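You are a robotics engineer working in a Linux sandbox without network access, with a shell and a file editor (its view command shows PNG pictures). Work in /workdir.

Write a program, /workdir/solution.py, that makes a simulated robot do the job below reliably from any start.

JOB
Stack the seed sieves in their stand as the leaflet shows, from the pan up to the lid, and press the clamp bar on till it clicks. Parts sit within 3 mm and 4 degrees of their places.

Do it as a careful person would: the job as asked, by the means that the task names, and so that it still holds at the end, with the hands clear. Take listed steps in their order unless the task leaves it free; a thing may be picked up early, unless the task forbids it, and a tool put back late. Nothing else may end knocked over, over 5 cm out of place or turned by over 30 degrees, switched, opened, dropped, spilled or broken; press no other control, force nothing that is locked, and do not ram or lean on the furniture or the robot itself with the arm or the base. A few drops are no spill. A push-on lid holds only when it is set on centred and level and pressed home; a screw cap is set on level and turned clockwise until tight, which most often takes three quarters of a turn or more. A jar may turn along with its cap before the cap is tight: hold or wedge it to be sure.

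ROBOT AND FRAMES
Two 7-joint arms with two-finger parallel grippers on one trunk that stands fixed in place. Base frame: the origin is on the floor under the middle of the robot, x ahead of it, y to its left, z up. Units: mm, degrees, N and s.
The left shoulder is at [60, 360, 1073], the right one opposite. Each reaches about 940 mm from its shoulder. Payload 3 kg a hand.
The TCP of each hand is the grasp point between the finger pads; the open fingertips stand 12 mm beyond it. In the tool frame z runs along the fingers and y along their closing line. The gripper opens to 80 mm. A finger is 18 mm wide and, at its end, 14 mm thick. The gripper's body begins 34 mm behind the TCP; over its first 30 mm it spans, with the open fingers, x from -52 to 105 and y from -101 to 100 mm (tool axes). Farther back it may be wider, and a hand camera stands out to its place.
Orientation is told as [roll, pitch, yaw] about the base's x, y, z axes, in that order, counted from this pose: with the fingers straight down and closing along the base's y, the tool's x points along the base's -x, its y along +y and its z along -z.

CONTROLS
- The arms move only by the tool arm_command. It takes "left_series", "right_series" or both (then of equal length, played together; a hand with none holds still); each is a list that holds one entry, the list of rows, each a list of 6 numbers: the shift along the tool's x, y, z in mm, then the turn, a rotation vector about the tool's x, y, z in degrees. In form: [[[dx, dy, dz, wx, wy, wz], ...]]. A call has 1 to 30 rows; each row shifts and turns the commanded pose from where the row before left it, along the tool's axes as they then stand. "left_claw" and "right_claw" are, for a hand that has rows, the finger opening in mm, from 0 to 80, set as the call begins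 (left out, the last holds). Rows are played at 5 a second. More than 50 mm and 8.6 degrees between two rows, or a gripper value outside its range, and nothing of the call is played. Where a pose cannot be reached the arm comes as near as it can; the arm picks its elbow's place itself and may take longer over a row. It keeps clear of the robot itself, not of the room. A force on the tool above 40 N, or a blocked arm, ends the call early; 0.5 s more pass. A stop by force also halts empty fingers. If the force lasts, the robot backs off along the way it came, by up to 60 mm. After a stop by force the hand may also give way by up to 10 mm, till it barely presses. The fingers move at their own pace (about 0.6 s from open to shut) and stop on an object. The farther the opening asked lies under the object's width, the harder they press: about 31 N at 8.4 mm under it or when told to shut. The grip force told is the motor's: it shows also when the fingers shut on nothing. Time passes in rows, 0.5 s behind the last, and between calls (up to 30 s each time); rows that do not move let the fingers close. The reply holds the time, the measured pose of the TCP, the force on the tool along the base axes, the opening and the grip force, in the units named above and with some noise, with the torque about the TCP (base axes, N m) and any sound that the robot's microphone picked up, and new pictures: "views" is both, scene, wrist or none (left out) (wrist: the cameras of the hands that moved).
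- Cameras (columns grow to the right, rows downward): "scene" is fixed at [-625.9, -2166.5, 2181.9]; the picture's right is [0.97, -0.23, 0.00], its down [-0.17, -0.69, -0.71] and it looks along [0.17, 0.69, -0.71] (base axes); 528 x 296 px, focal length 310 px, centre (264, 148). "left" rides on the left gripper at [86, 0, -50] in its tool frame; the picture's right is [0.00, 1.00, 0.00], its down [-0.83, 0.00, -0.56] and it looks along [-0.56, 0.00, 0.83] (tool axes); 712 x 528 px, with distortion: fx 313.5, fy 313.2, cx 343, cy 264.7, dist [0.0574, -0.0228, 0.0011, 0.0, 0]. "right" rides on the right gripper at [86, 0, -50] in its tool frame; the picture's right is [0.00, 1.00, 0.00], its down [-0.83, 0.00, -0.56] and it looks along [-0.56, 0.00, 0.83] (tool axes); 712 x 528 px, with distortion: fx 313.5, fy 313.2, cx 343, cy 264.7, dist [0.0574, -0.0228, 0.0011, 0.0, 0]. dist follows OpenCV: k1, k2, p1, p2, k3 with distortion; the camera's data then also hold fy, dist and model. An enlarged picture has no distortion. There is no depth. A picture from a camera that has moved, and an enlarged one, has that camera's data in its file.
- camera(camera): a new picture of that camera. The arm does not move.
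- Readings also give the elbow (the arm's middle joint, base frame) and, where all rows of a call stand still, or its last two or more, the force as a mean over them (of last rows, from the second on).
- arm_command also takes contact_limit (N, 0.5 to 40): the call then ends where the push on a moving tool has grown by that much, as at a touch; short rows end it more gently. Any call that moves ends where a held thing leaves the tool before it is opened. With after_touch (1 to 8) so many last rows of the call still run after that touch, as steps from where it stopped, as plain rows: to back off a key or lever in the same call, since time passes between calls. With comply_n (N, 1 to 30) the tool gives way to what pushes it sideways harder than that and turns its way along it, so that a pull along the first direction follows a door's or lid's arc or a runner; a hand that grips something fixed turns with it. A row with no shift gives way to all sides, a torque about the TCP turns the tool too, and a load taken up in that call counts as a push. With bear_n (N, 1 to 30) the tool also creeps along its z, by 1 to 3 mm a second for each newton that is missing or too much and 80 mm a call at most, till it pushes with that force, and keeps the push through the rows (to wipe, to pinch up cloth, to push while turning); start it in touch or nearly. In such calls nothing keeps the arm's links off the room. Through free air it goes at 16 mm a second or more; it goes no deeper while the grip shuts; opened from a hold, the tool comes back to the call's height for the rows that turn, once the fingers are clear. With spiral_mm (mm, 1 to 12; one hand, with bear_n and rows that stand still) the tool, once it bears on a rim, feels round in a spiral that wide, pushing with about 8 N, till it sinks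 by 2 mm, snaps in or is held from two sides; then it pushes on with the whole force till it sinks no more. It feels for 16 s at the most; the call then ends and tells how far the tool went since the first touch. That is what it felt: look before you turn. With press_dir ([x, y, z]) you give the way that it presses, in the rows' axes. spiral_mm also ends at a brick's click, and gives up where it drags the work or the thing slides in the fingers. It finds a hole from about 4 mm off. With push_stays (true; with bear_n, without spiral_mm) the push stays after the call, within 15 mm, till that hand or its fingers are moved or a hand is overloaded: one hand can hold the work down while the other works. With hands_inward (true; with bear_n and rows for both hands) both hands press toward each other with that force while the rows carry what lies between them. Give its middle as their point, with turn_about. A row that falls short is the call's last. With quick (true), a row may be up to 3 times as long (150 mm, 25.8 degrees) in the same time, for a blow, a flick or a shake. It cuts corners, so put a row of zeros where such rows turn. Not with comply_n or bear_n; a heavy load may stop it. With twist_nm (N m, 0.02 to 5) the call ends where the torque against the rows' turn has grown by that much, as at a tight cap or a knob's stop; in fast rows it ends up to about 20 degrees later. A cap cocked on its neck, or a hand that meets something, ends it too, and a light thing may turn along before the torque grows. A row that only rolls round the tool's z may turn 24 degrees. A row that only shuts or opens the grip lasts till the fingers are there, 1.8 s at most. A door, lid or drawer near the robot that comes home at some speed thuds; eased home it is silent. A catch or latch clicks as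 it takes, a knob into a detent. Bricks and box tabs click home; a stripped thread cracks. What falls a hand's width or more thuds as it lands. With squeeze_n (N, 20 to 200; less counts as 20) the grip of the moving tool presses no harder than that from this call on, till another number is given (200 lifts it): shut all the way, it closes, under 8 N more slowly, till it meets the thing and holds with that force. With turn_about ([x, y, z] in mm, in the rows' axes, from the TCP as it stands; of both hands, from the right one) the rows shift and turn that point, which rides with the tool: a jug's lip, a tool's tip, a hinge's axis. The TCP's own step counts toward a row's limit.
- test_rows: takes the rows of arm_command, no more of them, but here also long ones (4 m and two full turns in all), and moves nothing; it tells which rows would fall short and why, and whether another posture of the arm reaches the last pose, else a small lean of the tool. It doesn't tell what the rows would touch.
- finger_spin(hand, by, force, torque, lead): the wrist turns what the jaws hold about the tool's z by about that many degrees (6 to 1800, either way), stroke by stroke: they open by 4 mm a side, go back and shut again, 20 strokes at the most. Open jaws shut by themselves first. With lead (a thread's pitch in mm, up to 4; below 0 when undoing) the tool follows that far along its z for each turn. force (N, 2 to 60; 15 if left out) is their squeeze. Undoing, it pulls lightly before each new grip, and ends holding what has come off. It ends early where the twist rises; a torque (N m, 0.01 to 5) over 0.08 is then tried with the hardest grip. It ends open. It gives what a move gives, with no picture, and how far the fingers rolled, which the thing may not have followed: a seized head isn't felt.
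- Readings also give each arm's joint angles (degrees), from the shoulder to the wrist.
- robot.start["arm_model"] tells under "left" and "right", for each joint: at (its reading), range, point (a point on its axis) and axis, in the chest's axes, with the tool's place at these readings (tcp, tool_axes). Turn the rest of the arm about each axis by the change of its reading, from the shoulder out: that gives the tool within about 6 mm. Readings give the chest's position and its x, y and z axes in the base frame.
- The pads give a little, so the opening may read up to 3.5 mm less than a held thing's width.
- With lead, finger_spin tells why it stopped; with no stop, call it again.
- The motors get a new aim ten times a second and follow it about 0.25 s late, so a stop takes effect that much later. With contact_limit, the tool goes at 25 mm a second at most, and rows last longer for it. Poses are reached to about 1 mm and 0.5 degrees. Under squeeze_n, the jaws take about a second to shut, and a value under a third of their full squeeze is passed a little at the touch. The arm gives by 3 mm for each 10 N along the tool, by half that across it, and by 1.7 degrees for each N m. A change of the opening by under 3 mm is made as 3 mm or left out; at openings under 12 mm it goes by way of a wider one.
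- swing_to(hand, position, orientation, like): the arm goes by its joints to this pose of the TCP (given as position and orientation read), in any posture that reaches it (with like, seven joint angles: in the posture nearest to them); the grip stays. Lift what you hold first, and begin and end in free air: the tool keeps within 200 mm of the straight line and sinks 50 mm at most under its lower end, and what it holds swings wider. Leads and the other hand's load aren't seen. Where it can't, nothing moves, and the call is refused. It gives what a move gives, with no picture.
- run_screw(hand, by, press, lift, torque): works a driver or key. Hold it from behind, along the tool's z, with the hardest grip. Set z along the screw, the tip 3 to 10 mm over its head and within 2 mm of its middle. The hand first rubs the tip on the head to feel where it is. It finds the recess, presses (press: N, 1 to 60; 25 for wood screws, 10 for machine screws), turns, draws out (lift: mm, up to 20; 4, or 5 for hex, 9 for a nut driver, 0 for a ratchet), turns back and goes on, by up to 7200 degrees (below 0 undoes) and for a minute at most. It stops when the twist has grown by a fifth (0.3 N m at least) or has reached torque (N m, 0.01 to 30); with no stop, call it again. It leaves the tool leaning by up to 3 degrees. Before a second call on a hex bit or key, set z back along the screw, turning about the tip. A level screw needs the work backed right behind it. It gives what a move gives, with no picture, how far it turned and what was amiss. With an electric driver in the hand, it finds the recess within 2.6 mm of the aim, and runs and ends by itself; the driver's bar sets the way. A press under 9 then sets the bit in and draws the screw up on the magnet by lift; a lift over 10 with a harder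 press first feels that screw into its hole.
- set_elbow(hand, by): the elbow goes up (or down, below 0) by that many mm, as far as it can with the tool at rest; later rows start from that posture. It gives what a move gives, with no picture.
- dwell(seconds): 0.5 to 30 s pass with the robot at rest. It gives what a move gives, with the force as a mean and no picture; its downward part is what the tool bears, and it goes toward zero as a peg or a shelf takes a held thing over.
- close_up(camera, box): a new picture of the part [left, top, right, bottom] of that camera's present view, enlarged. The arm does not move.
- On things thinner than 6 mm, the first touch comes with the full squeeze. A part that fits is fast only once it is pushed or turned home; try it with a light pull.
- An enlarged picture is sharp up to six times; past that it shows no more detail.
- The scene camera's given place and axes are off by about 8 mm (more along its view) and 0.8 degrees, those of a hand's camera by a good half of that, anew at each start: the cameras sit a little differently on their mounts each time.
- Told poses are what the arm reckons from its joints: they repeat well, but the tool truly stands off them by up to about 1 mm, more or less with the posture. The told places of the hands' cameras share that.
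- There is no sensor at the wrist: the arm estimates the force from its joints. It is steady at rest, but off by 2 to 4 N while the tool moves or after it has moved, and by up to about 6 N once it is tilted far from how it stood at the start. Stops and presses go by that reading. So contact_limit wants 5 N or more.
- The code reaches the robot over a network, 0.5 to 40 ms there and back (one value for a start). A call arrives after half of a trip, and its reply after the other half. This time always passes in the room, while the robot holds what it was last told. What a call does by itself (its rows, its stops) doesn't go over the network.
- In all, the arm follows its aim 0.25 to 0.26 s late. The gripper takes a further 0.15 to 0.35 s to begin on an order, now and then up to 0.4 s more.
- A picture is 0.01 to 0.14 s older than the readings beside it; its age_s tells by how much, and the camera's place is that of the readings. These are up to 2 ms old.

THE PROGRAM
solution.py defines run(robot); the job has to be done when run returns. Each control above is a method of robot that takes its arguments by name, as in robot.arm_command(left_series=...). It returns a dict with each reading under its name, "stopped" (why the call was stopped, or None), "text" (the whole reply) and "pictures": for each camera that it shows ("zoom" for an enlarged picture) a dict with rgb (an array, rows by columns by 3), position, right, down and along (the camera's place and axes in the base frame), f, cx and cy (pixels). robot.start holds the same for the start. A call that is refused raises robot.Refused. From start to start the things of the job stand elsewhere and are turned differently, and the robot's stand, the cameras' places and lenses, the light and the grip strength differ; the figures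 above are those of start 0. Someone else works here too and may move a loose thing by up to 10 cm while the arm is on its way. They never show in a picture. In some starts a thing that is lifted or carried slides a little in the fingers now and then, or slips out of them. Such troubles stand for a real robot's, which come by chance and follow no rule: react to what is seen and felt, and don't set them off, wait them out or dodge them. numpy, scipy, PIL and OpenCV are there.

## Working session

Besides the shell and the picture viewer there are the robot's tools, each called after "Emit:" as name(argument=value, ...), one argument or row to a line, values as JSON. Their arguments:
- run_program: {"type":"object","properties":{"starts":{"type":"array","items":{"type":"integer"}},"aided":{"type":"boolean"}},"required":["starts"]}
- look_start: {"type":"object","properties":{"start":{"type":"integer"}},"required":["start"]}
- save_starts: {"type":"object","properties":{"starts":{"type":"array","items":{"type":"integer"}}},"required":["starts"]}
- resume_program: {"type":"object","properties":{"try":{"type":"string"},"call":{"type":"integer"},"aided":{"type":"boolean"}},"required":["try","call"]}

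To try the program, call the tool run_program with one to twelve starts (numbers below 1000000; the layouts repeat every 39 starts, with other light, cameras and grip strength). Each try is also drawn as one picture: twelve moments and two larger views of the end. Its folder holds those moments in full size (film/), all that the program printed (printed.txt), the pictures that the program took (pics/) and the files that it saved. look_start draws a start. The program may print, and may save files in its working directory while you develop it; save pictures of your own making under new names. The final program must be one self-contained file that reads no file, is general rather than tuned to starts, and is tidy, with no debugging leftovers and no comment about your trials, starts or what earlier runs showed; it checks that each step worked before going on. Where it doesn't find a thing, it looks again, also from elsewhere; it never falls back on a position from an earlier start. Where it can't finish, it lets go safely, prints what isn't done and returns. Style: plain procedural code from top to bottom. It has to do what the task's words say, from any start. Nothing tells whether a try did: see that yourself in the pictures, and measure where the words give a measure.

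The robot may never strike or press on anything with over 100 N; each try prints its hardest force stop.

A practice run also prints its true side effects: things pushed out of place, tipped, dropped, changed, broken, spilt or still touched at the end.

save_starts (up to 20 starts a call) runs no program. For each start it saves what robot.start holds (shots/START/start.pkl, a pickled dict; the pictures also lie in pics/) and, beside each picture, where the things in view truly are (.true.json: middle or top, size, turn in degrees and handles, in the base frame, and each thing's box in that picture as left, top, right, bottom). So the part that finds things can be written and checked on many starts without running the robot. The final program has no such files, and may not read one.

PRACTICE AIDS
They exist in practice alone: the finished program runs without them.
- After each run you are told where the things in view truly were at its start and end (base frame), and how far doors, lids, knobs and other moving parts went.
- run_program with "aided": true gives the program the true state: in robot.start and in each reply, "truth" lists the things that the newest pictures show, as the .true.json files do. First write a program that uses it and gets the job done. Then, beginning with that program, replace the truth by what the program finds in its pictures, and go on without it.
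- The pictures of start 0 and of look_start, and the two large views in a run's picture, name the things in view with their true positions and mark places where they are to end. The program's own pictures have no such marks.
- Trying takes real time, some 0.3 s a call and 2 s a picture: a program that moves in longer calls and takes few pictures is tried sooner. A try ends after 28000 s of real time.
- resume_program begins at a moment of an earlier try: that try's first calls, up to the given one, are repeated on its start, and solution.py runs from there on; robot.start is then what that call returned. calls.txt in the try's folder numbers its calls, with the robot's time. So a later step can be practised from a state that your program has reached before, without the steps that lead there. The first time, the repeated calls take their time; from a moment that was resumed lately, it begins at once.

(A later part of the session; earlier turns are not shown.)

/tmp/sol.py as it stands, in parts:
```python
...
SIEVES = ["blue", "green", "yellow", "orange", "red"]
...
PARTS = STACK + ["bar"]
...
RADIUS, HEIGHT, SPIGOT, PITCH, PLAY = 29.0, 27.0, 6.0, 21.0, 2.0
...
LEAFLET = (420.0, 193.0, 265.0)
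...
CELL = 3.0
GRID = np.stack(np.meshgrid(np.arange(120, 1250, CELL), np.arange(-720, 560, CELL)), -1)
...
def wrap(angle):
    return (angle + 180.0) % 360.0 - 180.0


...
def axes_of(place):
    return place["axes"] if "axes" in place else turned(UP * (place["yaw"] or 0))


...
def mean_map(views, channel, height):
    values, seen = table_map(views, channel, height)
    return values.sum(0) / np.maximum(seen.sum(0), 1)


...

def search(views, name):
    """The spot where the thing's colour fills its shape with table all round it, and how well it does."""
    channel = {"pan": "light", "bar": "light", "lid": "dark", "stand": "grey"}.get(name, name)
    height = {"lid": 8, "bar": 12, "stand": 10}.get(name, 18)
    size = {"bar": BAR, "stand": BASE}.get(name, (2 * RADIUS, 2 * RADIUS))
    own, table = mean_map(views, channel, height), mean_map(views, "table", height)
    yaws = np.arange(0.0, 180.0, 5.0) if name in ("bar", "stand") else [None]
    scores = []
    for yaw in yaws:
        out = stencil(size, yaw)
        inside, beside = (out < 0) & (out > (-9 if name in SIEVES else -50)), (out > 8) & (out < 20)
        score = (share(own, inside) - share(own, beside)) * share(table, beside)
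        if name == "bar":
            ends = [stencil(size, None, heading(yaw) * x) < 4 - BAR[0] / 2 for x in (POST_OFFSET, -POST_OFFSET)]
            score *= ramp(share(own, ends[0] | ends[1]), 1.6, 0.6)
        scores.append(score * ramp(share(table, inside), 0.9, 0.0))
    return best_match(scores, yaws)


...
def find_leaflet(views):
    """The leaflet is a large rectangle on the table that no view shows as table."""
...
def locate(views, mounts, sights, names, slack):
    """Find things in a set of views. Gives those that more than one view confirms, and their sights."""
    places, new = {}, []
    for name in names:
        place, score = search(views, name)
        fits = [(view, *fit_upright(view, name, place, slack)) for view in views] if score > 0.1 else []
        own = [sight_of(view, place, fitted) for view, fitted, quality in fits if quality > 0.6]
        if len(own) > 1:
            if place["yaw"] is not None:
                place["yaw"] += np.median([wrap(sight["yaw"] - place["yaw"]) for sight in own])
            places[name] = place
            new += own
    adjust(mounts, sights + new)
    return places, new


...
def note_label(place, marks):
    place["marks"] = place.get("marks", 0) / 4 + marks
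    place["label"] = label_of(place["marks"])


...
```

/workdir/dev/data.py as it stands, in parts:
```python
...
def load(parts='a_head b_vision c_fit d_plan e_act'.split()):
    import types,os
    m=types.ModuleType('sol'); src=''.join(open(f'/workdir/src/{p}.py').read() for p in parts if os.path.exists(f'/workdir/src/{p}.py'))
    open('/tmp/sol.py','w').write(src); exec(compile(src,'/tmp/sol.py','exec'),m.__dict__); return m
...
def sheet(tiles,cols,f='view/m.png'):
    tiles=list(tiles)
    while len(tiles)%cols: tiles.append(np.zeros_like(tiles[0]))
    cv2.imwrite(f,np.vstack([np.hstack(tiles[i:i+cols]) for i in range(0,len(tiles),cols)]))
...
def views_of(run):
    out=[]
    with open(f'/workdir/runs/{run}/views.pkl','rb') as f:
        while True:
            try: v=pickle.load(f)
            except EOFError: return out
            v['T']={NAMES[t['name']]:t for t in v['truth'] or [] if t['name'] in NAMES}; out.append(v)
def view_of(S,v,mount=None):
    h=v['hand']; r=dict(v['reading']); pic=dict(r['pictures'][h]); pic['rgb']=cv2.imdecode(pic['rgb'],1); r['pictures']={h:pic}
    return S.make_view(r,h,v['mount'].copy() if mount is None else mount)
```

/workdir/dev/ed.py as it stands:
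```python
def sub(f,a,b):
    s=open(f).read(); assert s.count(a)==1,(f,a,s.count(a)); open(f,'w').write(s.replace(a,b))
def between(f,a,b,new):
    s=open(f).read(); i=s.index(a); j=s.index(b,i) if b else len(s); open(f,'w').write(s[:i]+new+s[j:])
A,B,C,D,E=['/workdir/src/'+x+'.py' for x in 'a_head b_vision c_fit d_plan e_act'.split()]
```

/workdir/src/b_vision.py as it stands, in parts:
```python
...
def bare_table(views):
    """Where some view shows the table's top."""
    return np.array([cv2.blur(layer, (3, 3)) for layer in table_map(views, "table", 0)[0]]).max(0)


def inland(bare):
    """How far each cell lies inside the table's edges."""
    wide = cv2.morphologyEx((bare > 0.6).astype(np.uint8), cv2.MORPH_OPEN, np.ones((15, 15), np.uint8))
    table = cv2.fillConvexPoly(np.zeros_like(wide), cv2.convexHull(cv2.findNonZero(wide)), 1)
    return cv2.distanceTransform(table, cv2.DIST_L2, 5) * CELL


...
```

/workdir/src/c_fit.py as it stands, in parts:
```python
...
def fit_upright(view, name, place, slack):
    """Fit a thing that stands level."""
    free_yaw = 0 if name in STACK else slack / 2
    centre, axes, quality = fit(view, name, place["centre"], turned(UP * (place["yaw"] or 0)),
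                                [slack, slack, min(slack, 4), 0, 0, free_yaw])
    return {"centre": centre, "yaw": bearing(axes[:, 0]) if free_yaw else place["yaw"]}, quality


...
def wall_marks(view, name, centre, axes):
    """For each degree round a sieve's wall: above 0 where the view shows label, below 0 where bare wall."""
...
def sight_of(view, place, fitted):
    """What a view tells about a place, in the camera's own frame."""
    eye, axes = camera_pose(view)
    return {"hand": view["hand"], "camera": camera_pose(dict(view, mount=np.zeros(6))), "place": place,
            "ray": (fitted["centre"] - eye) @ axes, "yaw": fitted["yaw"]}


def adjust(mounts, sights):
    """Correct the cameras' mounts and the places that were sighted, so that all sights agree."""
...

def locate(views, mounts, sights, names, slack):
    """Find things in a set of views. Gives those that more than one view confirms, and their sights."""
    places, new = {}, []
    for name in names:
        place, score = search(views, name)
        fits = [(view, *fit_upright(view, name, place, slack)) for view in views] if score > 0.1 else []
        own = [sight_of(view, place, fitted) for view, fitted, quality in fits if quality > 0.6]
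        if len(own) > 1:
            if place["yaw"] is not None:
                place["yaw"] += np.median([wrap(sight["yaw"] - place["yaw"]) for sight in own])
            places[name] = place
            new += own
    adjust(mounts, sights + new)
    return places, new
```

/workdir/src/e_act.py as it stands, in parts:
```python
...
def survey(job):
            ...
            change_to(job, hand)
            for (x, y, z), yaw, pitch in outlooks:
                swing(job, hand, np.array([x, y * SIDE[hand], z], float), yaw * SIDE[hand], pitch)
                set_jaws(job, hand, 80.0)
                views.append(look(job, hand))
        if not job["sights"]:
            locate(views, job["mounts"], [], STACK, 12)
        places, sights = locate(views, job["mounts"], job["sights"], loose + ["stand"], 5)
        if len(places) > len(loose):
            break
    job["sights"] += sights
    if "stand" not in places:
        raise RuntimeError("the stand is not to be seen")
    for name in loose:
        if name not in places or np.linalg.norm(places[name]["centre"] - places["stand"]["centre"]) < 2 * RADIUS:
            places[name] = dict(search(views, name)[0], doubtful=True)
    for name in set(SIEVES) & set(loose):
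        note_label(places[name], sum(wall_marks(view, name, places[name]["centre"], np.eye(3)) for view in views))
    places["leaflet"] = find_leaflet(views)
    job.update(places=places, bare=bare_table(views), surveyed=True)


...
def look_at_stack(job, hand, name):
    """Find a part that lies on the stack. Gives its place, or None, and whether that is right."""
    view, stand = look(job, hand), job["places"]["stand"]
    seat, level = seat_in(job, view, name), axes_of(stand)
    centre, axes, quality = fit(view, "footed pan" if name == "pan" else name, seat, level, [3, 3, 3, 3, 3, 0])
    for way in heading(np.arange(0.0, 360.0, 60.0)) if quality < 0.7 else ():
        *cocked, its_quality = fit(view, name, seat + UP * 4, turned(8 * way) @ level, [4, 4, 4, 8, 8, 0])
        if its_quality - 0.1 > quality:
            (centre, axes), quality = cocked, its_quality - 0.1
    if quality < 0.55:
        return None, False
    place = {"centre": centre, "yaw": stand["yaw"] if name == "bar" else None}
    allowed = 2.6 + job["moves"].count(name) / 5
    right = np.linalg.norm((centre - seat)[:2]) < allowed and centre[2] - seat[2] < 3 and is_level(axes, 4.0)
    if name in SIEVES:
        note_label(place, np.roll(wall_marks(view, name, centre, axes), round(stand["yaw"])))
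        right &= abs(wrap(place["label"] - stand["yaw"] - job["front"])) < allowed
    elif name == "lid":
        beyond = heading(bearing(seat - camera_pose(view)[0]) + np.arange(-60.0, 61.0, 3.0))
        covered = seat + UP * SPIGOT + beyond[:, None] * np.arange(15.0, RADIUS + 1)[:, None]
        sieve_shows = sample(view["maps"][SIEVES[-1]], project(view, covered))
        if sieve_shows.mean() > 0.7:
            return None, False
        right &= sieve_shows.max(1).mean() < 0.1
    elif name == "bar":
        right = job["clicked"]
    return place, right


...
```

```bash
cd /workdir && PYTHONPATH=dev python3 - <<'EOF'
from ed import *
sub(B,'''def search(views, name):
    """The spot where the thing's colour fills its shape with table all round it, and how well it does."""
''','''def search(views, name, leaflet):
    """The spot off the leaflet where the thing's colour fills its shape with table round it, and how well it does."""
''')
sub(B,'''    own, table = mean_map(views, channel, height), mean_map(views, "table", height)
''','''    own, table = mean_map(views, channel, height), mean_map(views, "table", height)
    local = (GRID - leaflet["centre"][:2]) @ axes_of(leaflet)[:2, :2]
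    own[np.all(np.abs(local) < np.array(LEAFLET[:2]) / 2 + 2 * CELL, axis=-1)] = 0
''')
sub(C,'''    places, new = {}, []
    for name in names:
        place, score = search(views, name)
''','''    places, new = {"leaflet": find_leaflet(views)}, []
    for name in names:
        place, score = search(views, name, places["leaflet"])
''')
EOF
cat > /tmp/a.py <<'EOF'
import sys; sys.path.insert(0,'dev')
from data import *
import os,time
S=load()
seen=set()
for run in sorted(os.listdir('runs'),reverse=True):
    if not os.path.exists(f'runs/{run}/views.pkl'): continue
    lay=int(run.split('start')[1])%39
    hook=run[:3] in ('026','027','029')
    if (lay in seen and not hook) or lay%2!=int(sys.argv[1]): continue
    V=views_of(run); groups=[]; last=False
    for v in V:
        s='survey' in v['by']
        if s and (not last or v['n']-groups[-1][-1]['n']>6): groups.append([])
        if s: groups[-1].append(v)
        last=s
    if not groups or not groups[0][0]['T']: continue
    todo=([] if lay in seen else groups[:1])+([g for g in groups[1:5 if '207' in run else None] if len(g)>6] if hook else [])
    seen.add(lay)
    for g in todo:
        first=g is groups[0]
        later=[v for v in V if v['n']>g[-1]['n']]
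        mounts={h:next((v['mount'] for v in later if v['hand']==h),np.zeros(6)) for h in S.SIDE}
        views=[view_of(S,v,mounts[v['hand']].copy()) for v in g]; T={}
        for v in g: T.update(v['T'])
        k=len(g[0]['seated']); out=[]
        t0=time.process_time(); L=S.find_leaflet(views); dt=time.process_time()-t0
        for name in S.PARTS[k:]+['stand']:
            p,sc=S.search(views,name,L)
            e=np.hypot(*(p['centre'][:2]-T[name]['centre'][:2])) if name in T else -1
            if first: out.append(f"{name[:3]} {sc:.2f}"+(f" ERR{e:.0f}" if e>8 else ''))
            elif name==S.PARTS[k] or e>8 or sc<0.3: out.append(f"{name} sc {sc:.2f} err {e:.0f} at {p['centre'][:2]} tilt {T[name]['tilt'] if name in T else None} z {T[name]['centre'][2] if name in T else None}")
        print('F' if first else 'L',run,lay,len(g),f'{dt:.1f}s',' '.join(out),flush=True)
EOF
(python3 /tmp/a.py 0 > /tmp/o0 & python3 /tmp/a.py 1 > /tmp/o1; wait); sort /tmp/o0 /tmp/o1
```

```text
F 015_start100 22 6 3.7s pan 0.67 blu 0.70 gre 0.40 yel 0.85 ora 0.57 red 0.79 lid 0.79 bar 0.94 sta 0.76
F 015_start102 24 6 3.6s pan 0.76 blu 0.66 gre 0.69 yel 0.85 ora 0.61 red 0.80 lid 0.83 bar 0.86 sta 0.77
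F 015_start103 25 6 4.2s pan 0.87 blu 0.65 gre 0.28 yel 0.84 ora 0.75 red 0.69 lid 0.80 bar 0.92 sta 0.72
F 015_start92 14 6 3.6s pan 0.79 blu 0.69 gre 0.68 yel 0.80 ora 0.61 red 0.56 lid 0.74 bar 0.85 sta 0.78
F 015_start94 16 6 3.5s pan 0.74 blu 0.71 gre 0.59 yel 0.85 ora 0.68 red 0.82 lid 0.77 bar 0.91 sta 0.74
F 015_start95 17 6 3.7s pan 0.75 blu 0.65 gre 0.53 yel 0.81 ora 0.59 red 0.79 lid 0.60 bar 0.66 sta 0.75
F 015_start97 19 6 3.6s pan 0.70 blu 0.65 gre 0.54 yel 0.77 ora 0.62 red 0.79 lid 0.60 bar 0.88 sta 0.81
F 015_start99 21 6 3.7s pan 0.85 blu 0.68 gre 0.59 yel 0.80 ora 0.56 red 0.75 lid 0.62 bar 0.88 sta 0.75
F 016_start104 26 6 3.6s pan 0.56 blu 0.66 gre 0.56 yel 0.90 ora 0.66 red 0.76 lid 0.70 bar 0.89 sta 0.75
F 016_start107 29 6 3.7s pan 0.80 blu 0.68 gre 0.64 yel 0.91 ora 0.69 red 0.80 lid 0.78 bar 0.36 sta 0.75
F 016_start108 30 6 3.6s pan 0.71 blu 0.54 gre 0.68 yel 0.79 ora 0.69 red 0.81 lid 0.79 bar 0.84 sta 0.77
F 016_start110 32 6 3.7s pan 0.84 blu 0.70 gre 0.50 yel 0.86 ora 0.62 red 0.79 lid 0.53 bar 0.84 sta 0.77
F 016_start113 35 6 3.6s pan 0.70 blu 0.70 gre 0.68 yel 0.82 ora 0.69 red 0.85 lid 0.83 bar 0.93 sta 0.75
F 016_start114 36 6 3.7s pan 0.77 blu 0.58 gre 0.73 yel 0.89 ora 0.79 red 0.65 lid 0.73 bar 0.93 sta 0.73
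F 016_start115 37 6 3.7s pan 0.80 blu 0.69 gre 0.63 yel 0.80 ora 0.71 red 0.78 lid 0.78 bar 0.92 sta 0.82
F 018_start125 8 6 3.7s pan 0.80 blu 0.67 gre 0.56 yel 0.81 ora 0.64 red 0.77 lid 0.84 bar 0.91 sta 0.80
F 023_start109 31 6 3.7s pan 0.33 blu 0.68 gre 0.45 yel 0.80 ora 0.50 red 0.57 lid 0.73 bar 0.49 sta 0.62
F 025_start155 38 6 3.6s pan 0.75 blu 0.71 gre 0.42 yel 0.90 ora 0.58 red 0.57 lid 0.88 bar 0.72 sta 0.78
F 025_start157 1 6 3.7s pan 0.75 blu 0.67 gre 0.57 yel 0.80 ora 0.66 red 0.79 lid 0.87 bar 0.85 sta 0.84
F 025_start158 2 6 3.6s pan 0.83 blu 0.61 gre 0.64 yel 0.86 ora 0.67 red 0.77 lid 0.80 bar 0.86 sta 0.80
F 025_start159 3 6 3.6s pan 0.85 blu 0.64 gre 0.65 yel 0.82 ora 0.70 red 0.79 lid 0.85 bar 0.94 sta 0.40
F 025_start161 5 6 3.5s pan 0.71 blu 0.64 gre 0.67 yel 0.76 ora 0.63 red 0.82 lid 0.81 bar 0.96 sta 0.81
F 025_start165 9 6 3.6s pan 0.56 blu 0.63 gre 0.69 yel 0.85 ora 0.30 red 0.77 lid 0.77 bar 0.90 sta 0.74
F 025_start166 10 6 3.6s pan 0.85 blu 0.60 gre 0.67 yel 0.83 ora 0.70 red 0.78 lid 0.71 bar 0.84 sta 0.67
F 025_start167 11 6 3.6s pan 0.83 blu 0.65 gre 0.64 yel 0.78 ora 0.68 red 0.86 lid 0.77 bar 0.92 sta 0.84
F 025_start174 18 6 3.6s pan 0.85 blu 0.70 gre 0.57 yel 0.80 ora 0.64 red 0.78 lid 0.74 bar 0.85 sta 0.80
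F 025_start183 27 6 3.7s pan 0.47 blu 0.66 gre 0.73 yel 0.89 ora 0.58 red 0.78 lid 0.85 bar 0.81 sta 0.80
F 025_start184 28 6 3.7s pan 0.77 blu 0.69 gre 0.66 yel 0.84 ora 0.59 red 0.83 lid 0.90 bar 0.94 sta 0.82
F 025_start190 34 6 3.6s pan 0.87 blu 0.63 gre 0.68 yel 0.77 ora 0.62 red 0.79 lid 0.75 bar 0.87 sta 0.76
F 026_start189 33 6 3.8s pan 0.73 blu 0.72 gre 0.45 yel 0.89 ora 0.62 red 0.84 lid 0.87 bar 0.90 sta 0.85
F 027_start176 20 6 3.7s pan 0.73 blu 0.72 gre 0.70 yel 0.84 ora 0.65 red 0.80 lid 0.77 bar 0.88 sta 0.83
F 029_start195 0 6 3.8s pan 0.77 blu 0.68 gre 0.70 yel 0.84 ora 0.76 red 0.80 lid 0.70 bar 0.90 sta 0.75
F 029_start199 4 6 3.9s pan 0.74 blu 0.53 gre 0.66 yel 0.77 ora 0.65 red 0.78 lid 0.72 bar 0.91 sta 0.74
F 029_start201 6 6 4.5s pan 0.28 blu 0.69 gre 0.65 yel 0.83 ora 0.63 red 0.81 lid 0.73 bar 0.90 sta 0.76
F 029_start202 7 6 3.8s pan 0.56 blu 0.54 gre 0.58 yel 0.82 ora 0.69 red 0.83 lid 0.84 bar 0.95 sta 0.79
F 029_start207 12 6 5.5s pan 0.73 blu 0.59 gre 0.62 yel 0.79 ora 0.48 red 0.83 lid 0.39 bar 0.92 sta 0.79
F 029_start208 13 6 3.8s pan 0.61 blu 0.64 gre 0.73 yel 0.87 ora 0.75 red 0.70 lid 0.81 bar 0.92 sta 0.73
F 029_start210 15 6 4.5s pan 0.68 blu 0.67 gre 0.69 yel 0.87 ora 0.67 red 0.80 lid 0.80 bar 0.78 sta 0.78
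F 029_start218 23 6 5.4s pan 0.49 blu 0.69 gre 0.70 yel 0.82 ora 0.65 red 0.82 lid 0.78 bar 0.57 sta 0.78
L 026_start189 33 12 3.8s pan sc 0.19 err 635 at [ 351. -528.] tilt 0 z 767.0
L 027_start179 23 12 3.7s blue sc 0.25 err 2 at [627.  -9.] tilt 90 z 769.0
L 027_start179 23 12 3.7s pan sc 0.47 err 3 at [294. 111.] tilt 0 z 753.0 blue sc 0.25 err 1 at [627. -12.] tilt 90 z 769.0
L 029_start195 0 12 3.8s green sc 0.05 err 58 at [855. -87.] tilt 0 z 809.0
L 029_start195 0 12 3.9s lid sc 0.23 err 53 at [753. -54.] tilt 0 z 893.0
L 029_start199 4 12 4.0s bar sc 0.19 err 564 at [1131.  150.] tilt 0 z 914.0
L 029_start199 4 12 4.9s lid sc 0.25 err 57 at [558. -42.] tilt 0 z 893.0
L 029_start201 6 12 4.4s lid sc 0.22 err 54 at [555.  27.] tilt 0 z 893.0
L 029_start201 6 12 4.5s yellow sc 0.04 err 61 at [660.  75.] tilt 0 z 830.0
L 029_start201 6 12 4.7s bar sc 0.20 err 447 at [ 246. -219.] tilt 0 z 914.0
L 029_start202 7 12 3.7s bar sc 0.19 err 354 at [ 246. -219.] tilt 0 z 914.0
L 029_start202 7 12 3.7s bar sc 0.20 err 352 at [ 246. -216.] tilt 0 z 914.0
L 029_start202 7 12 3.7s bar sc 0.20 err 684 at [ 870. -456.] tilt 0 z 914.0
L 029_start202 7 12 3.7s lid sc 0.26 err 54 at [471.  30.] tilt 0 z 893.0
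L 029_start202 7 12 3.8s orange sc 0.02 err 62 at [381.  84.] tilt 0 z 851.0
L 029_start207 12 12 4.5s pan sc 0.18 err 526 at [ 234. -516.] tilt 0 z 767.0
L 029_start207 12 12 4.8s pan sc 0.18 err 528 at [ 231. -516.] tilt 0 z 767.0
L 029_start207 12 12 5.1s pan sc 0.18 err 528 at [ 231. -516.] tilt 0 z 767.0
L 029_start207 12 12 5.3s pan sc 0.19 err 530 at [ 231. -519.] tilt 0 z 767.0
L 029_start208 13 12 3.7s bar sc 0.20 err 542 at [1128.  150.] tilt 0 z 914.0 stand sc 0.39 err 8 at [ 696. -168.] tilt 0 z 832.0
L 029_start208 13 12 4.1s yellow sc 0.03 err 70 at [ 762. -189.] tilt 0 z 830.0
L 029_start210 15 12 3.8s lid sc 0.21 err 56 at [525.  15.] tilt 0 z 893.0
L 029_start210 15 12 4.0s bar sc 0.21 err 312 at [ 246. -222.] tilt 0 z 914.0
L 029_start210 15 12 4.2s yellow sc 0.05 err 520 at [ 441. -531.] tilt 0 z 830.0
L 029_start210 15 12 4.4s orange sc 0.03 err 54 at [423.   0.] tilt 0 z 851.0
L 029_start210 15 12 4.6s pan sc 0.18 err 139 at [ 381. -114.] tilt 0 z 767.0
L 029_start210 15 12 5.6s blue sc 0.04 err 24 at [489. -30.] tilt 0 z 788.0
L 029_start218 23 12 4.4s lid sc 0.26 err 53 at [483. -72.] tilt 0 z 893.0
L 029_start218 23 12 5.2s pan sc 0.17 err 180 at [486.  78.] tilt 0 z 767.0
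L 029_start218 23 12 5.6s bar sc 0.22 err 589 at [ 912. -435.] tilt 0 z 914.0
```

```bash
cd /workdir && cp -r src /tmp/src_v6 && PYTHONPATH=dev python3 - <<'EOF'
from ed import *
sub(B,'''def search(views, name, leaflet):
    """The spot off the leaflet where the thing's colour fills its shape with table round it, and how well it does."""
''','''def search(views, name, area):
    """The spot in an area where the thing's colour fills its shape with table all round it, and how well it does."""
''')
sub(B,'''    own, table = mean_map(views, channel, height), mean_map(views, "table", height)
    local = (GRID - leaflet["centre"][:2]) @ axes_of(leaflet)[:2, :2]
    own[np.all(np.abs(local) < np.array(LEAFLET[:2]) / 2 + 2 * CELL, axis=-1)] = 0
''','''    own, table = mean_map(views, channel, height) * area, mean_map(views, "table", height)
''')
s=open(B).read().rstrip('\n')+'''


def open_table(views, leaflet):
    """The cells of the table that lie off the leaflet."""
    local = (GRID - leaflet["centre"][:2]) @ axes_of(leaflet)[:2, :2]
    return (inland(bare_table(views)) > 0) & np.any(np.abs(local) > np.array(LEAFLET[:2]) / 2 + 2 * CELL, axis=-1)

'''
open(B,'w').write(s)
between(C,'def locate(',None,'''def locate(views, mounts, sights, names, slack):
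    """Find the leaflet and other things in a set of views. Gives their places, and the new sights.

    A place is doubtful unless more than one view confirms it.
    """
    places, new = {"leaflet": find_leaflet(views)}, []
    area = open_table(views, places["leaflet"])
    for name in names:
        place, score = search(views, name, area)
        fits = [(view, *fit_upright(view, name, place, slack)) for view in views] if score > 0.2 else []
        own = [sight_of(view, place, fitted) for view, fitted, quality in fits if quality > 0.6]
        places[name] = place if len(own) > 1 else dict(place, doubtful=True)
        if len(own) > 1:
            if place["yaw"] is not None:
                place["yaw"] += np.median([wrap(sight["yaw"] - place["yaw"]) for sight in own])
            new += own
    adjust(mounts, sights + new)
    return places, new

''')
sub(E,'''        if len(places) > len(loose):
            break
    job["sights"] += sights
    if "stand" not in places:
        raise RuntimeError("the stand is not to be seen")
    for name in loose:
        if name not in places or np.linalg.norm(places[name]["centre"] - places["stand"]["centre"]) < 2 * RADIUS:
            places[name] = dict(search(views, name)[0], doubtful=True)
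    for name in set(SIEVES) & set(loose):
        note_label(places[name], sum(wall_marks(view, name, places[name]["centre"], np.eye(3)) for view in views))
    places["leaflet"] = find_leaflet(views)
''','''        if not any("doubtful" in place for place in places.values()):
            break
    job["sights"] += sights
    if "doubtful" in places["stand"]:
        raise RuntimeError("the stand is not to be seen")
    for name in loose:
        if np.linalg.norm(places[name]["centre"] - places["stand"]["centre"]) < 2 * RADIUS:
            places[name]["doubtful"] = True
        if name in SIEVES:
            note_label(places[name], sum(wall_marks(view, name, places[name]["centre"], np.eye(3)) for view in views))
''')
sub(E,'''    if quality < 0.55:
        return None, False
''','''    if quality < (0.35 if name == "bar" else 0.55):
        return None, False
''')
EOF
tail -c 300 src/b_vision.py | cat -A | tail -5; head -3 src/c_fit.py | cat -A;  tail -3 src/c_fit.py | cat -A; head -3 src/d_plan.py | cat -A
sed -i 's/p,sc=S.search(views,name,L)/p,sc=S.search(views,name,area)/; s/dt=time.process_time()-t0/dt=time.process_time()-t0; area=S.open_table(views,L)/' /tmp/a.py
(python3 /tmp/a.py 0 > /tmp/p0 & python3 /tmp/a.py 1 > /tmp/p1; wait); sort /tmp/p0 /tmp/p1 | grep '^L'; diff <(sort /tmp/o0 /tmp/o1 | grep ^F| cut -d' ' -f1-4,6-) <(sort /tmp/p0 /tmp/p1 | grep ^F | cut -d' ' -f1-4,6-)
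```

```text
def open_table(views, leaflet):$
    """The cells of the table that lie off the leaflet."""$
    local = (GRID - leaflet["centre"][:2]) @ axes_of(leaflet)[:2, :2]$
    return (inland(bare_table(views)) > 0) & np.any(np.abs(local) > np.array(LEAFLET[:2]) / 2 + 2 * CELL, axis=-1)$
$
$
# ---------------------------------------------------------------- fitting outlines$
$
    adjust(mounts, sights + new)$
    return places, new$
$
$
# ---------------------------------------------------------------- planning$
$
L 026_start189 33 12 5.1s pan sc 0.19 err 635 at [ 351. -528.] tilt 0 z 767.0
L 027_start179 23 12 4.1s pan sc 0.51 err 0 at [291. 111.] tilt 0 z 753.0 blue sc 0.25 err 1 at [627. -12.] tilt 90 z 769.0
L 027_start179 23 12 4.2s blue sc 0.25 err 2 at [627.  -9.] tilt 90 z 769.0
L 029_start195 0 12 3.8s green sc 0.05 err 58 at [855. -87.] tilt 0 z 809.0
L 029_start195 0 12 3.9s lid sc 0.23 err 53 at [753. -54.] tilt 0 z 893.0
L 029_start199 4 12 4.0s lid sc 0.25 err 57 at [558. -42.] tilt 0 z 893.0
L 029_start199 4 12 4.1s bar sc 0.12 err 312 at [ 303. -123.] tilt 0 z 914.0
L 029_start201 6 12 4.1s bar sc 0.14 err 604 at [ 366. -510.] tilt 0 z 914.0
L 029_start201 6 12 4.1s lid sc 0.22 err 54 at [555.  27.] tilt 0 z 893.0
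L 029_start201 6 12 4.1s yellow sc 0.04 err 61 at [660.  75.] tilt 0 z 830.0
L 029_start202 7 12 3.9s lid sc 0.26 err 54 at [471.  30.] tilt 0 z 893.0
L 029_start202 7 12 4.0s bar sc 0.19 err 696 at [ 867. -474.] tilt 0 z 914.0
L 029_start202 7 12 4.0s orange sc 0.02 err 62 at [381.  84.] tilt 0 z 851.0
L 029_start202 7 12 4.1s bar sc 0.19 err 696 at [ 867. -474.] tilt 0 z 914.0
L 029_start202 7 12 4.3s bar sc 0.20 err 693 at [ 873. -465.] tilt 0 z 914.0
L 029_start207 12 12 3.8s pan sc 0.15 err 168 at [ 405. -174.] tilt 0 z 767.0 lid sc 0.38 err 404 at [576.   9.] tilt 0 z 753.0
L 029_start207 12 12 3.8s pan sc 0.15 err 168 at [ 405. -174.] tilt 0 z 767.0 lid sc 0.38 err 404 at [576.   9.] tilt 0 z 753.0
L 029_start207 12 12 3.9s pan sc 0.15 err 168 at [ 405. -174.] tilt 0 z 767.0 lid sc 0.38 err 404 at [576.   9.] tilt 0 z 753.0
L 029_start207 12 12 4.1s pan sc 0.15 err 167 at [ 405. -171.] tilt 0 z 767.0 lid sc 0.38 err 404 at [576.   9.] tilt 0 z 753.0
L 029_start208 13 12 3.9s bar sc 0.12 err 458 at [ 363. -492.] tilt 0 z 914.0 stand sc 0.39 err 8 at [ 696. -168.] tilt 0 z 832.0
L 029_start208 13 12 4.1s yellow sc 0.03 err 70 at [ 762. -189.] tilt 0 z 830.0
L 029_start210 15 12 3.8s pan sc 0.18 err 139 at [ 381. -114.] tilt 0 z 767.0
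L 029_start210 15 12 4.0s bar sc 0.19 err 585 at [ 813. -489.] tilt 0 z 914.0
L 029_start210 15 12 4.0s lid sc 0.21 err 56 at [525.  15.] tilt 0 z 893.0
L 029_start210 15 12 4.0s orange sc 0.03 err 54 at [423.   0.] tilt 0 z 851.0
L 029_start210 15 12 4.0s yellow sc 0.05 err 520 at [ 441. -531.] tilt 0 z 830.0
L 029_start210 15 12 4.1s blue sc 0.04 err 24 at [489. -30.] tilt 0 z 788.0
L 029_start218 23 12 3.7s pan sc 0.17 err 180 at [486.  78.] tilt 0 z 767.0
L 029_start218 23 12 3.8s bar sc 0.22 err 587 at [ 912. -432.] tilt 0 z 914.0
L 029_start218 23 12 3.9s lid sc 0.26 err 53 at [483. -72.] tilt 0 z 893.0
3c3
< F 015_start103 25 6 pan 0.87 blu 0.65 gre 0.28 yel 0.84 ora 0.75 red 0.69 lid 0.80 bar 0.92 sta 0.72
---
> F 015_start103 25 6 pan 0.87 blu 0.65 gre 0.22 yel 0.84 ora 0.75 red 0.69 lid 0.80 bar 0.92 sta 0.72
6c6
< F 015_start95 17 6 pan 0.75 blu 0.65 gre 0.53 yel 0.81 ora 0.59 red 0.79 lid 0.60 bar 0.66 sta 0.75
---
> F 015_start95 17 6 pan 0.75 blu 0.65 gre 0.46 yel 0.81 ora 0.59 red 0.79 lid 0.60 bar 0.69 sta 0.75
10c10
< F 016_start107 29 6 pan 0.80 blu 0.68 gre 0.64 yel 0.91 ora 0.69 red 0.80 lid 0.78 bar 0.36 sta 0.75
---
> F 016_start107 29 6 pan 0.80 blu 0.68 gre 0.64 yel 0.91 ora 0.69 red 0.80 lid 0.78 bar 0.49 sta 0.75
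12c12
< F 016_start110 32 6 pan 0.84 blu 0.70 gre 0.50 yel 0.86 ora 0.62 red 0.79 lid 0.53 bar 0.84 sta 0.77
---
> F 016_start110 32 6 pan 0.84 blu 0.70 gre 0.50 yel 0.86 ora 0.62 red 0.79 lid 0.48 bar 0.84 sta 0.77
16,18c16,18
< F 018_start125 8 6 pan 0.80 blu 0.67 gre 0.56 yel 0.81 ora 0.64 red 0.77 lid 0.84 bar 0.91 sta 0.80
< F 023_start109 31 6 pan 0.33 blu 0.68 gre 0.45 yel 0.80 ora 0.50 red 0.57 lid 0.73 bar 0.49 sta 0.62
< F 025_start155 38 6 pan 0.75 blu 0.71 gre 0.42 yel 0.90 ora 0.58 red 0.57 lid 0.88 bar 0.72 sta 0.78
---
> F 018_start125 8 6 pan 0.80 blu 0.67 gre 0.42 yel 0.81 ora 0.64 red 0.77 lid 0.84 bar 0.91 sta 0.80
> F 023_start109 31 6 pan 0.33 blu 0.68 gre 0.45 yel 0.80 ora 0.50 red 0.57 lid 0.73 bar 0.57 sta 0.62
> F 025_start155 38 6 pan 0.75 blu 0.71 gre 0.42 yel 0.90 ora 0.58 red 0.57 lid 0.88 bar 0.73 sta 0.78
21c21
< F 025_start159 3 6 pan 0.85 blu 0.64 gre 0.65 yel 0.82 ora 0.70 red 0.79 lid 0.85 bar 0.94 sta 0.40
---
> F 025_start159 3 6 pan 0.85 blu 0.64 gre 0.65 yel 0.82 ora 0.70 red 0.79 lid 0.85 bar 0.94 sta 0.54
23,24c23,24
< F 025_start165 9 6 pan 0.56 blu 0.63 gre 0.69 yel 0.85 ora 0.30 red 0.77 lid 0.77 bar 0.90 sta 0.74
< F 025_start166 10 6 pan 0.85 blu 0.60 gre 0.67 yel 0.83 ora 0.70 red 0.78 lid 0.71 bar 0.84 sta 0.67
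---
> F 025_start165 9 6 pan 0.57 blu 0.63 gre 0.69 yel 0.85 ora 0.22 red 0.77 lid 0.77 bar 0.90 sta 0.74
> F 025_start166 10 6 pan 0.85 blu 0.60 gre 0.67 yel 0.83 ora 0.70 red 0.78 lid 0.70 bar 0.84 sta 0.67
27c27
< F 025_start183 27 6 pan 0.47 blu 0.66 gre 0.73 yel 0.89 ora 0.58 red 0.78 lid 0.85 bar 0.81 sta 0.80
---
> F 025_start183 27 6 pan 0.49 blu 0.66 gre 0.73 yel 0.89 ora 0.58 red 0.78 lid 0.85 bar 0.82 sta 0.80
34c34
< F 029_start201 6 6 pan 0.28 blu 0.69 gre 0.65 yel 0.83 ora 0.63 red 0.81 lid 0.73 bar 0.90 sta 0.76
---
> F 029_start201 6 6 pan 0.43 blu 0.69 gre 0.65 yel 0.83 ora 0.63 red 0.81 lid 0.73 bar 0.90 sta 0.76
36,39c36,39
< F 029_start207 12 6 pan 0.73 blu 0.59 gre 0.62 yel 0.79 ora 0.48 red 0.83 lid 0.39 bar 0.92 sta 0.79
< F 029_start208 13 6 pan 0.61 blu 0.64 gre 0.73 yel 0.87 ora 0.75 red 0.70 lid 0.81 bar 0.92 sta 0.73
< F 029_start210 15 6 pan 0.68 blu 0.67 gre 0.69 yel 0.87 ora 0.67 red 0.80 lid 0.80 bar 0.78 sta 0.78
< F 029_start218 23 6 pan 0.49 blu 0.69 gre 0.70 yel 0.82 ora 0.65 red 0.82 lid 0.78 bar 0.57 sta 0.78
---
> F 029_start207 12 6 pan 0.73 blu 0.59 gre 0.63 yel 0.79 ora 0.48 red 0.83 lid 0.32 ERR404 bar 0.92 sta 0.79
> F 029_start208 13 6 pan 0.62 blu 0.64 gre 0.73 yel 0.87 ora 0.75 red 0.70 lid 0.81 bar 0.92 sta 0.73
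> F 029_start210 15 6 pan 0.68 blu 0.67 gre 0.69 yel 0.87 ora 0.67 red 0.80 lid 0.80 bar 0.80 sta 0.78
> F 029_start218 23 6 pan 0.52 blu 0.69 gre 0.70 yel 0.82 ora 0.65 red 0.82 lid 0.78 bar 0.70 sta 0.78
```

```bash
cd /workdir && cat > /tmp/cache.py <<'EOF'
import sys; sys.path.insert(0,'dev')
from data import *
import os,time
S=load()
os.makedirs('/tmp/maps',exist_ok=True)
for i,run in enumerate(sorted(r for r in os.listdir('runs') if os.path.exists(f'runs/{r}/views.pkl'))):
    if i%2!=int(sys.argv[1]): continue
    st=int(run.split('start')[1])
    V=views_of(run); g=[]
    for v in V:
        if 'survey' not in v['by'] or len(g)==6: break
        g.append(v)
    if len(g)<6 or not g[0]['T'] or g[0]['seated'] and False: continue
    later=[v for v in V if v['n']>g[-1]['n']]
    mounts={h:next((v['mount'] for v in later if v['hand']==h),np.zeros(6)) for h in S.SIDE}
    views=[view_of(S,v,mounts[v['hand']].copy()) for v in g]; T={}
    for v in g: T.update(v['T'])
    L=S.find_leaflet(views)
    local = (S.GRID - L["centre"][:2]) @ S.axes_of(L)[:2, :2]
    area=np.any(np.abs(local) > np.array(S.LEAFLET[:2]) / 2 + 6, axis=-1)
    out={}
    S.best_match=lambda scores,yaws,b=S.best_match: np.max(scores,0)
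    for name in S.PARTS+['stand']: out[name]=S.search(views,name,area).astype('f2')
    S=load()
    pickle.dump((out,T),open(f'/tmp/maps/{run}.pkl','wb'))
EOF
(python3 /tmp/cache.py 0 & python3 /tmp/cache.py 1; wait); ls /tmp/maps | wc -l
cat > /tmp/b.py <<'EOF'
import sys; sys.path.insert(0,'dev')
from data import *
S=load(); R={}
for f in sorted(glob.glob('/tmp/maps/*.pkl')):
    out,T=pickle.load(open(f,'rb')); st=int(f.split('start')[1][:-4])
    d={n:np.hypot(*(S.GRID-np.array(T[n]['centre'][:2])).transpose(2,0,1)) for n in T}
    for n,m in out.items():
        if n not in T: print(f,n,'missing'); continue
        true=m[d[n]<9].max(); far=np.where(d[n]>50,m,0); k=np.unravel_index(far.argmax(),far.shape)
        near=min(d,key=lambda o:d[o][k]); near=near if d[near][k]<(90 if near in('stand','bar') else 30) else S.GRID[k]
        ex=far.copy()
        for o in S.SIEVES:
            if o!=n and o in d: ex[d[o]<35]=0
        R.setdefault(n,[]).append((round(float(true-far.max()),2),round(float(true),2),round(float(far.max()),2),round(float(ex.max()),2),str(near),st,st%39))
for n,r in R.items():
    print(n,len(r),'max false',max(x[2] for x in r),'excl',max(x[3] for x in r))
    for x in sorted(set(r))[:5]: print('   ',x)
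EOF
python3 /tmp/b.py
```

```text
83
pan 83 max false 0.26 excl 0.26
    (-0.13, 0.03, 0.16, 0.16, 'bar', 96, 18)
    (0.08, 0.28, 0.21, 0.21, '[ 384. -525.]', 201, 6)
    (0.09, 0.27, 0.18, 0.18, 'bar', 84, 6)
    (0.09, 0.29, 0.2, 0.2, '[ 381. -522.]', 123, 6)
    (0.17, 0.32, 0.15, 0.15, '[ 810. -411.]', 109, 31)
blue 83 max false 0.03 excl 0.03
    (0.01, 0.01, 0.01, 0.01, '[ 846. -528.]', 96, 18)
    (0.46, 0.48, 0.02, 0.02, '[ 558. -552.]', 101, 23)
    (0.49, 0.51, 0.01, 0.01, '[594. 183.]', 124, 7)
    (0.51, 0.53, 0.01, 0.01, '[573. 141.]', 0, 0)
    (0.52, 0.53, 0.01, 0.01, '[ 573. -132.]', 199, 4)
green 83 max false 0.03 excl 0.03
    (0.01, 0.01, 0.0, 0.0, '[ 690. -465.]', 96, 18)
    (0.27, 0.28, 0.01, 0.01, '[279.  69.]', 103, 25)
    (0.38, 0.39, 0.01, 0.01, '[417. 105.]', 101, 23)
    (0.38, 0.4, 0.02, 0.02, '[345.  45.]', 100, 22)
    (0.39, 0.42, 0.03, 0.03, '[ 618. -306.]', 155, 38)
yellow 83 max false 0.06 excl 0.06
    (-0.01, 0.02, 0.04, 0.04, '[ 510. -531.]', 96, 18)
    (0.55, 0.56, 0.01, 0.01, '[789. -99.]', 101, 23)
    (0.67, 0.69, 0.02, 0.02, '[639. 252.]', 0, 0)
    (0.72, 0.74, 0.02, 0.02, '[ 297. -513.]', 89, 11)
    (0.74, 0.76, 0.02, 0.02, '[ 453. -546.]', 121, 4)
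orange 83 max false 0.03 excl 0.03
    (-0.03, -0.0, 0.03, 0.03, '[507. -39.]', 96, 18)
    (0.28, 0.3, 0.02, 0.02, '[729.  72.]', 165, 9)
    (0.34, 0.36, 0.02, 0.02, '[828.  84.]', 87, 9)
    (0.47, 0.48, 0.01, 0.01, 'yellow', 207, 12)
    (0.48, 0.5, 0.02, 0.02, '[546. -90.]', 109, 31)
red 83 max false 0.02 excl 0.02
    (0.36, 0.37, 0.0, 0.0, '[765.  81.]', 96, 18)
    (0.54, 0.56, 0.01, 0.01, '[675. 183.]', 92, 14)
    (0.55, 0.57, 0.02, 0.02, '[777. 165.]', 109, 31)
    (0.56, 0.57, 0.01, 0.01, '[552. -42.]', 155, 38)
    (0.57, 0.58, 0.01, 0.01, '[573. -30.]', 116, 38)
lid 83 max false 0.44 excl 0.44
    (0.05, 0.35, 0.31, 0.28, 'red', 90, 12)
    (0.07, 0.39, 0.32, 0.28, 'red', 207, 12)
    (0.18, 0.53, 0.35, 0.26, 'red', 110, 32)
    (0.19, 0.6, 0.41, 0.41, 'pan', 97, 19)
    (0.24, 0.62, 0.38, 0.38, 'pan', 0, 0)
bar 83 max false 0.37 excl 0.37
    (0.1, 0.33, 0.23, 0.23, '[ 909. -432.]', 101, 23)
    (0.15, 0.36, 0.21, 0.21, '[ 858. -453.]', 107, 29)
    (0.24, 0.57, 0.33, 0.33, 'bar', 179, 23)
    (0.24, 0.57, 0.33, 0.33, 'bar', 218, 23)
    (0.24, 0.58, 0.33, 0.33, 'bar', 179, 23)
stand 83 max false 0.28 excl 0.28
    (0.26, 0.39, 0.14, 0.14, '[1005.  228.]', 81, 3)
    (0.26, 0.4, 0.14, 0.14, '[1017.  231.]', 159, 3)
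    (0.27, 0.4, 0.13, 0.13, '[1014.  231.]', 120, 3)
    (0.3, 0.45, 0.15, 0.15, '[ 822. -459.]', 96, 18)
    (0.39, 0.62, 0.23, 0.23, '[519. -27.]', 109, 31)
```

```bash
cd /workdir && ls -d runs/*start96; cat runs/*start96/printed.txt; grep -v '#' runs/*start96/log.txt | head -24 | cut -c1-200; cat > /tmp/a.py <<'EOF'
import sys; sys.path.insert(0,'dev')
from data import *
import os
S=load()
run=os.path.basename(glob.glob('runs/*start96')[-1])
V=views_of(run)
print([(v['n'],v['by'],v['hand']) for v in V[:14]])
tiles=[]
for v in V[:6]:
    view=view_of(S,v)
    tiles.append(cv2.resize(view['picture']['rgb'][...,::-1],(500,370)))
sheet(tiles,3)
EOF
python3 /tmp/a.py
```

```text
runs/015_start96
runs/024_start96
blue: it is not where it was
blue: something is in the hand's way
blue: something is in the hand's way
blue: the stand is not where it was
red: it slipped out of the fingers
red: it is not where it was
red: it is not where it was
red: it is not where it was
red: it is not where it was
red: it is not where it was
red: it is not where it was
red: it is not where it was
red: it is not where it was
red: it is not where it was
red: it is not where it was
red: it is not where it was
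red: it is not where it was
red: it is not where it was
Not in place: red, lid, bar
bar: something is in the arm's way
The sieves are stacked and the bar has clicked home.
runs/015_start96/log.txt:  25.6    label 121.00 sharp 0.195 this (121.00 0.19)
runs/015_start96/log.txt:  25.6    label 356.00 sharp 0.021 this (356.00 0.02)
runs/015_start96/log.txt:  25.6    label 295.00 sharp 0.007 this (295.00 0.01)
runs/015_start96/log.txt:  25.6    label 216.00 sharp 0.121 this (216.00 0.12)
runs/015_start96/log.txt:  25.6    label 14.00 sharp 0.000 this (14.00 0.00)
runs/015_start96/log.txt:  25.6 survey 18.42 {left=[-1.1 0.1 4.1 0.0 -0.0 -0.6] right=[-1.4 -1.5 -6.0 -0.1 -0.1 0.4]}
runs/015_start96/log.txt:  25.6     pan {centre=[557.1 107.3 740.0] yaw=None} err[-0.9 -0.7 0.0] true yaw -46.0 tilt 0
runs/015_start96/log.txt:  25.6     blue {centre=[810.5 64.4 740.0] yaw=None label=14.00 sharpness=0.00} err[-0.5 -1.6 0.0] true yaw 94.0 tilt 0
runs/015_start96/log.txt:  25.6     green {centre=[673.8 142.3 740.0] yaw=None label=216.00 sharpness=0.12} err[-1.2 -1.7 0.0] true yaw -53.0 tilt 0
runs/015_start96/log.txt:  25.6     yellow {centre=[714.8 -82.5 740.0] yaw=None label=121.00 sharpness=0.19} err[-1.2 -2.5 0.0] true yaw -149.0 tilt 0
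runs/015_start96/log.txt:  25.6     orange {centre=[579.6 -128.2 740.0] yaw=None label=295.00 sharpness=0.01} err[-0.4 -1.2 0.0] true yaw 26.0 tilt 0
runs/015_start96/log.txt:  25.6     red {centre=[706.6 47.1 740.0] yaw=None label=356.00 sharpness=0.02} err[-0.4 -1.9 0.0] true yaw 85.0 tilt 0
runs/015_start96/log.txt:  25.6     lid {centre=[386.6 24.4 740.0] yaw=None} err[-1.4 -0.6 0.0] true yaw -124.0 tilt 0
runs/015_start96/log.txt:  25.6     bar {centre=[410.3 -152.0 740.0] yaw=161.86} err[-0.7 -1.0 0.0] true yaw -18.0 tilt 0
runs/015_start96/log.txt:  25.6     stand {centre=[569.0 -19.1 740.0] yaw=-0.18} err[-1.0 -1.1 0.0] true yaw 180.0 tilt 0
runs/015_start96/log.txt:  25.6     leaflet {centre=[633.0 -309.0 740.0] yaw=0.00} err[-3.0 -2.0 0.0] true yaw 179.0 tilt 0
runs/015_start96/log.txt:  25.6 front 90.00 1.10
runs/015_start96/log.txt:  25.6 PLAN pan {merit=13.39 hand=right yaw=30.00 pitch=0.00 point=[557.1 107.3 764.0] put=32.82} 0.26
runs/015_start96/log.txt:  58.7    fit pan [558.8 110.3 740.0] moved [1.7 3.1 -0.0] yaw 0.00 tilt [0.0 0.0] q 0.98 err[0.8 2.3 -0.0] true yaw -46.0 tilt 0
runs/015_start96/log.txt:  58.7    fit pan [557.9 108.6 739.7] moved [-0.9 -1.7 -0.2] yaw 0.00 tilt [0.0 0.0] q 0.98 err[-0.1 0.6 -0.3] true yaw -46.0 tilt 0
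runs/015_start96/log.txt:  58.7 inspect pan {centre=[557.9 108.6 740.0] yaw=None} [-2.7 -3.5 -6.5 -0.3 0.0 0.4]
runs/015_start96/log.txt:  58.7 PLAN pan {merit=13.39 hand=right yaw=30.00 pitch=0.00 point=[557.9 108.6 764.0] put=32.82} 0.35
runs/015_start96/log.txt:  63.0    fit pan [557.4 108.8 740.9] moved [-0.4 0.1 0.9] yaw 0.00 tilt [-0.0 -0.0] q 0.98 err[-0.6 0.8 0.9] true yaw -46.0 tilt 0
runs/015_start96/log.txt:  63.0    fit pan [557.5 108.8 740.3] moved [0.1 0.0 -0.5] yaw 0.00 tilt [-0.0 -0.0] q 0.99 err[-0.5 0.8 0.3] true yaw -46.0 tilt 0
[(4, ['next_move', 'survey'], 'left'), (6, ['next_move', 'survey'], 'left'), (8, ['next_move', 'survey'], 'left'), (12, ['next_move', 'survey'], 'right'), (14, ['next_move', 'survey'], 'right'), (16, ['next_move', 'survey'], 'right'), (22, ['approach', 'inspect'], 'left'), (27, ['approach', 'inspect'], 'left'), (44, ['next_move', 'survey'], 'left'), (46, ['next_move', 'survey'], 'left'), (48, ['next_move', 'survey'], 'left'), (51, ['next_move', 'survey'], 'right'), (53, ['next_move', 'survey'], 'right'), (55, ['next_move', 'survey'], 'right')]
```

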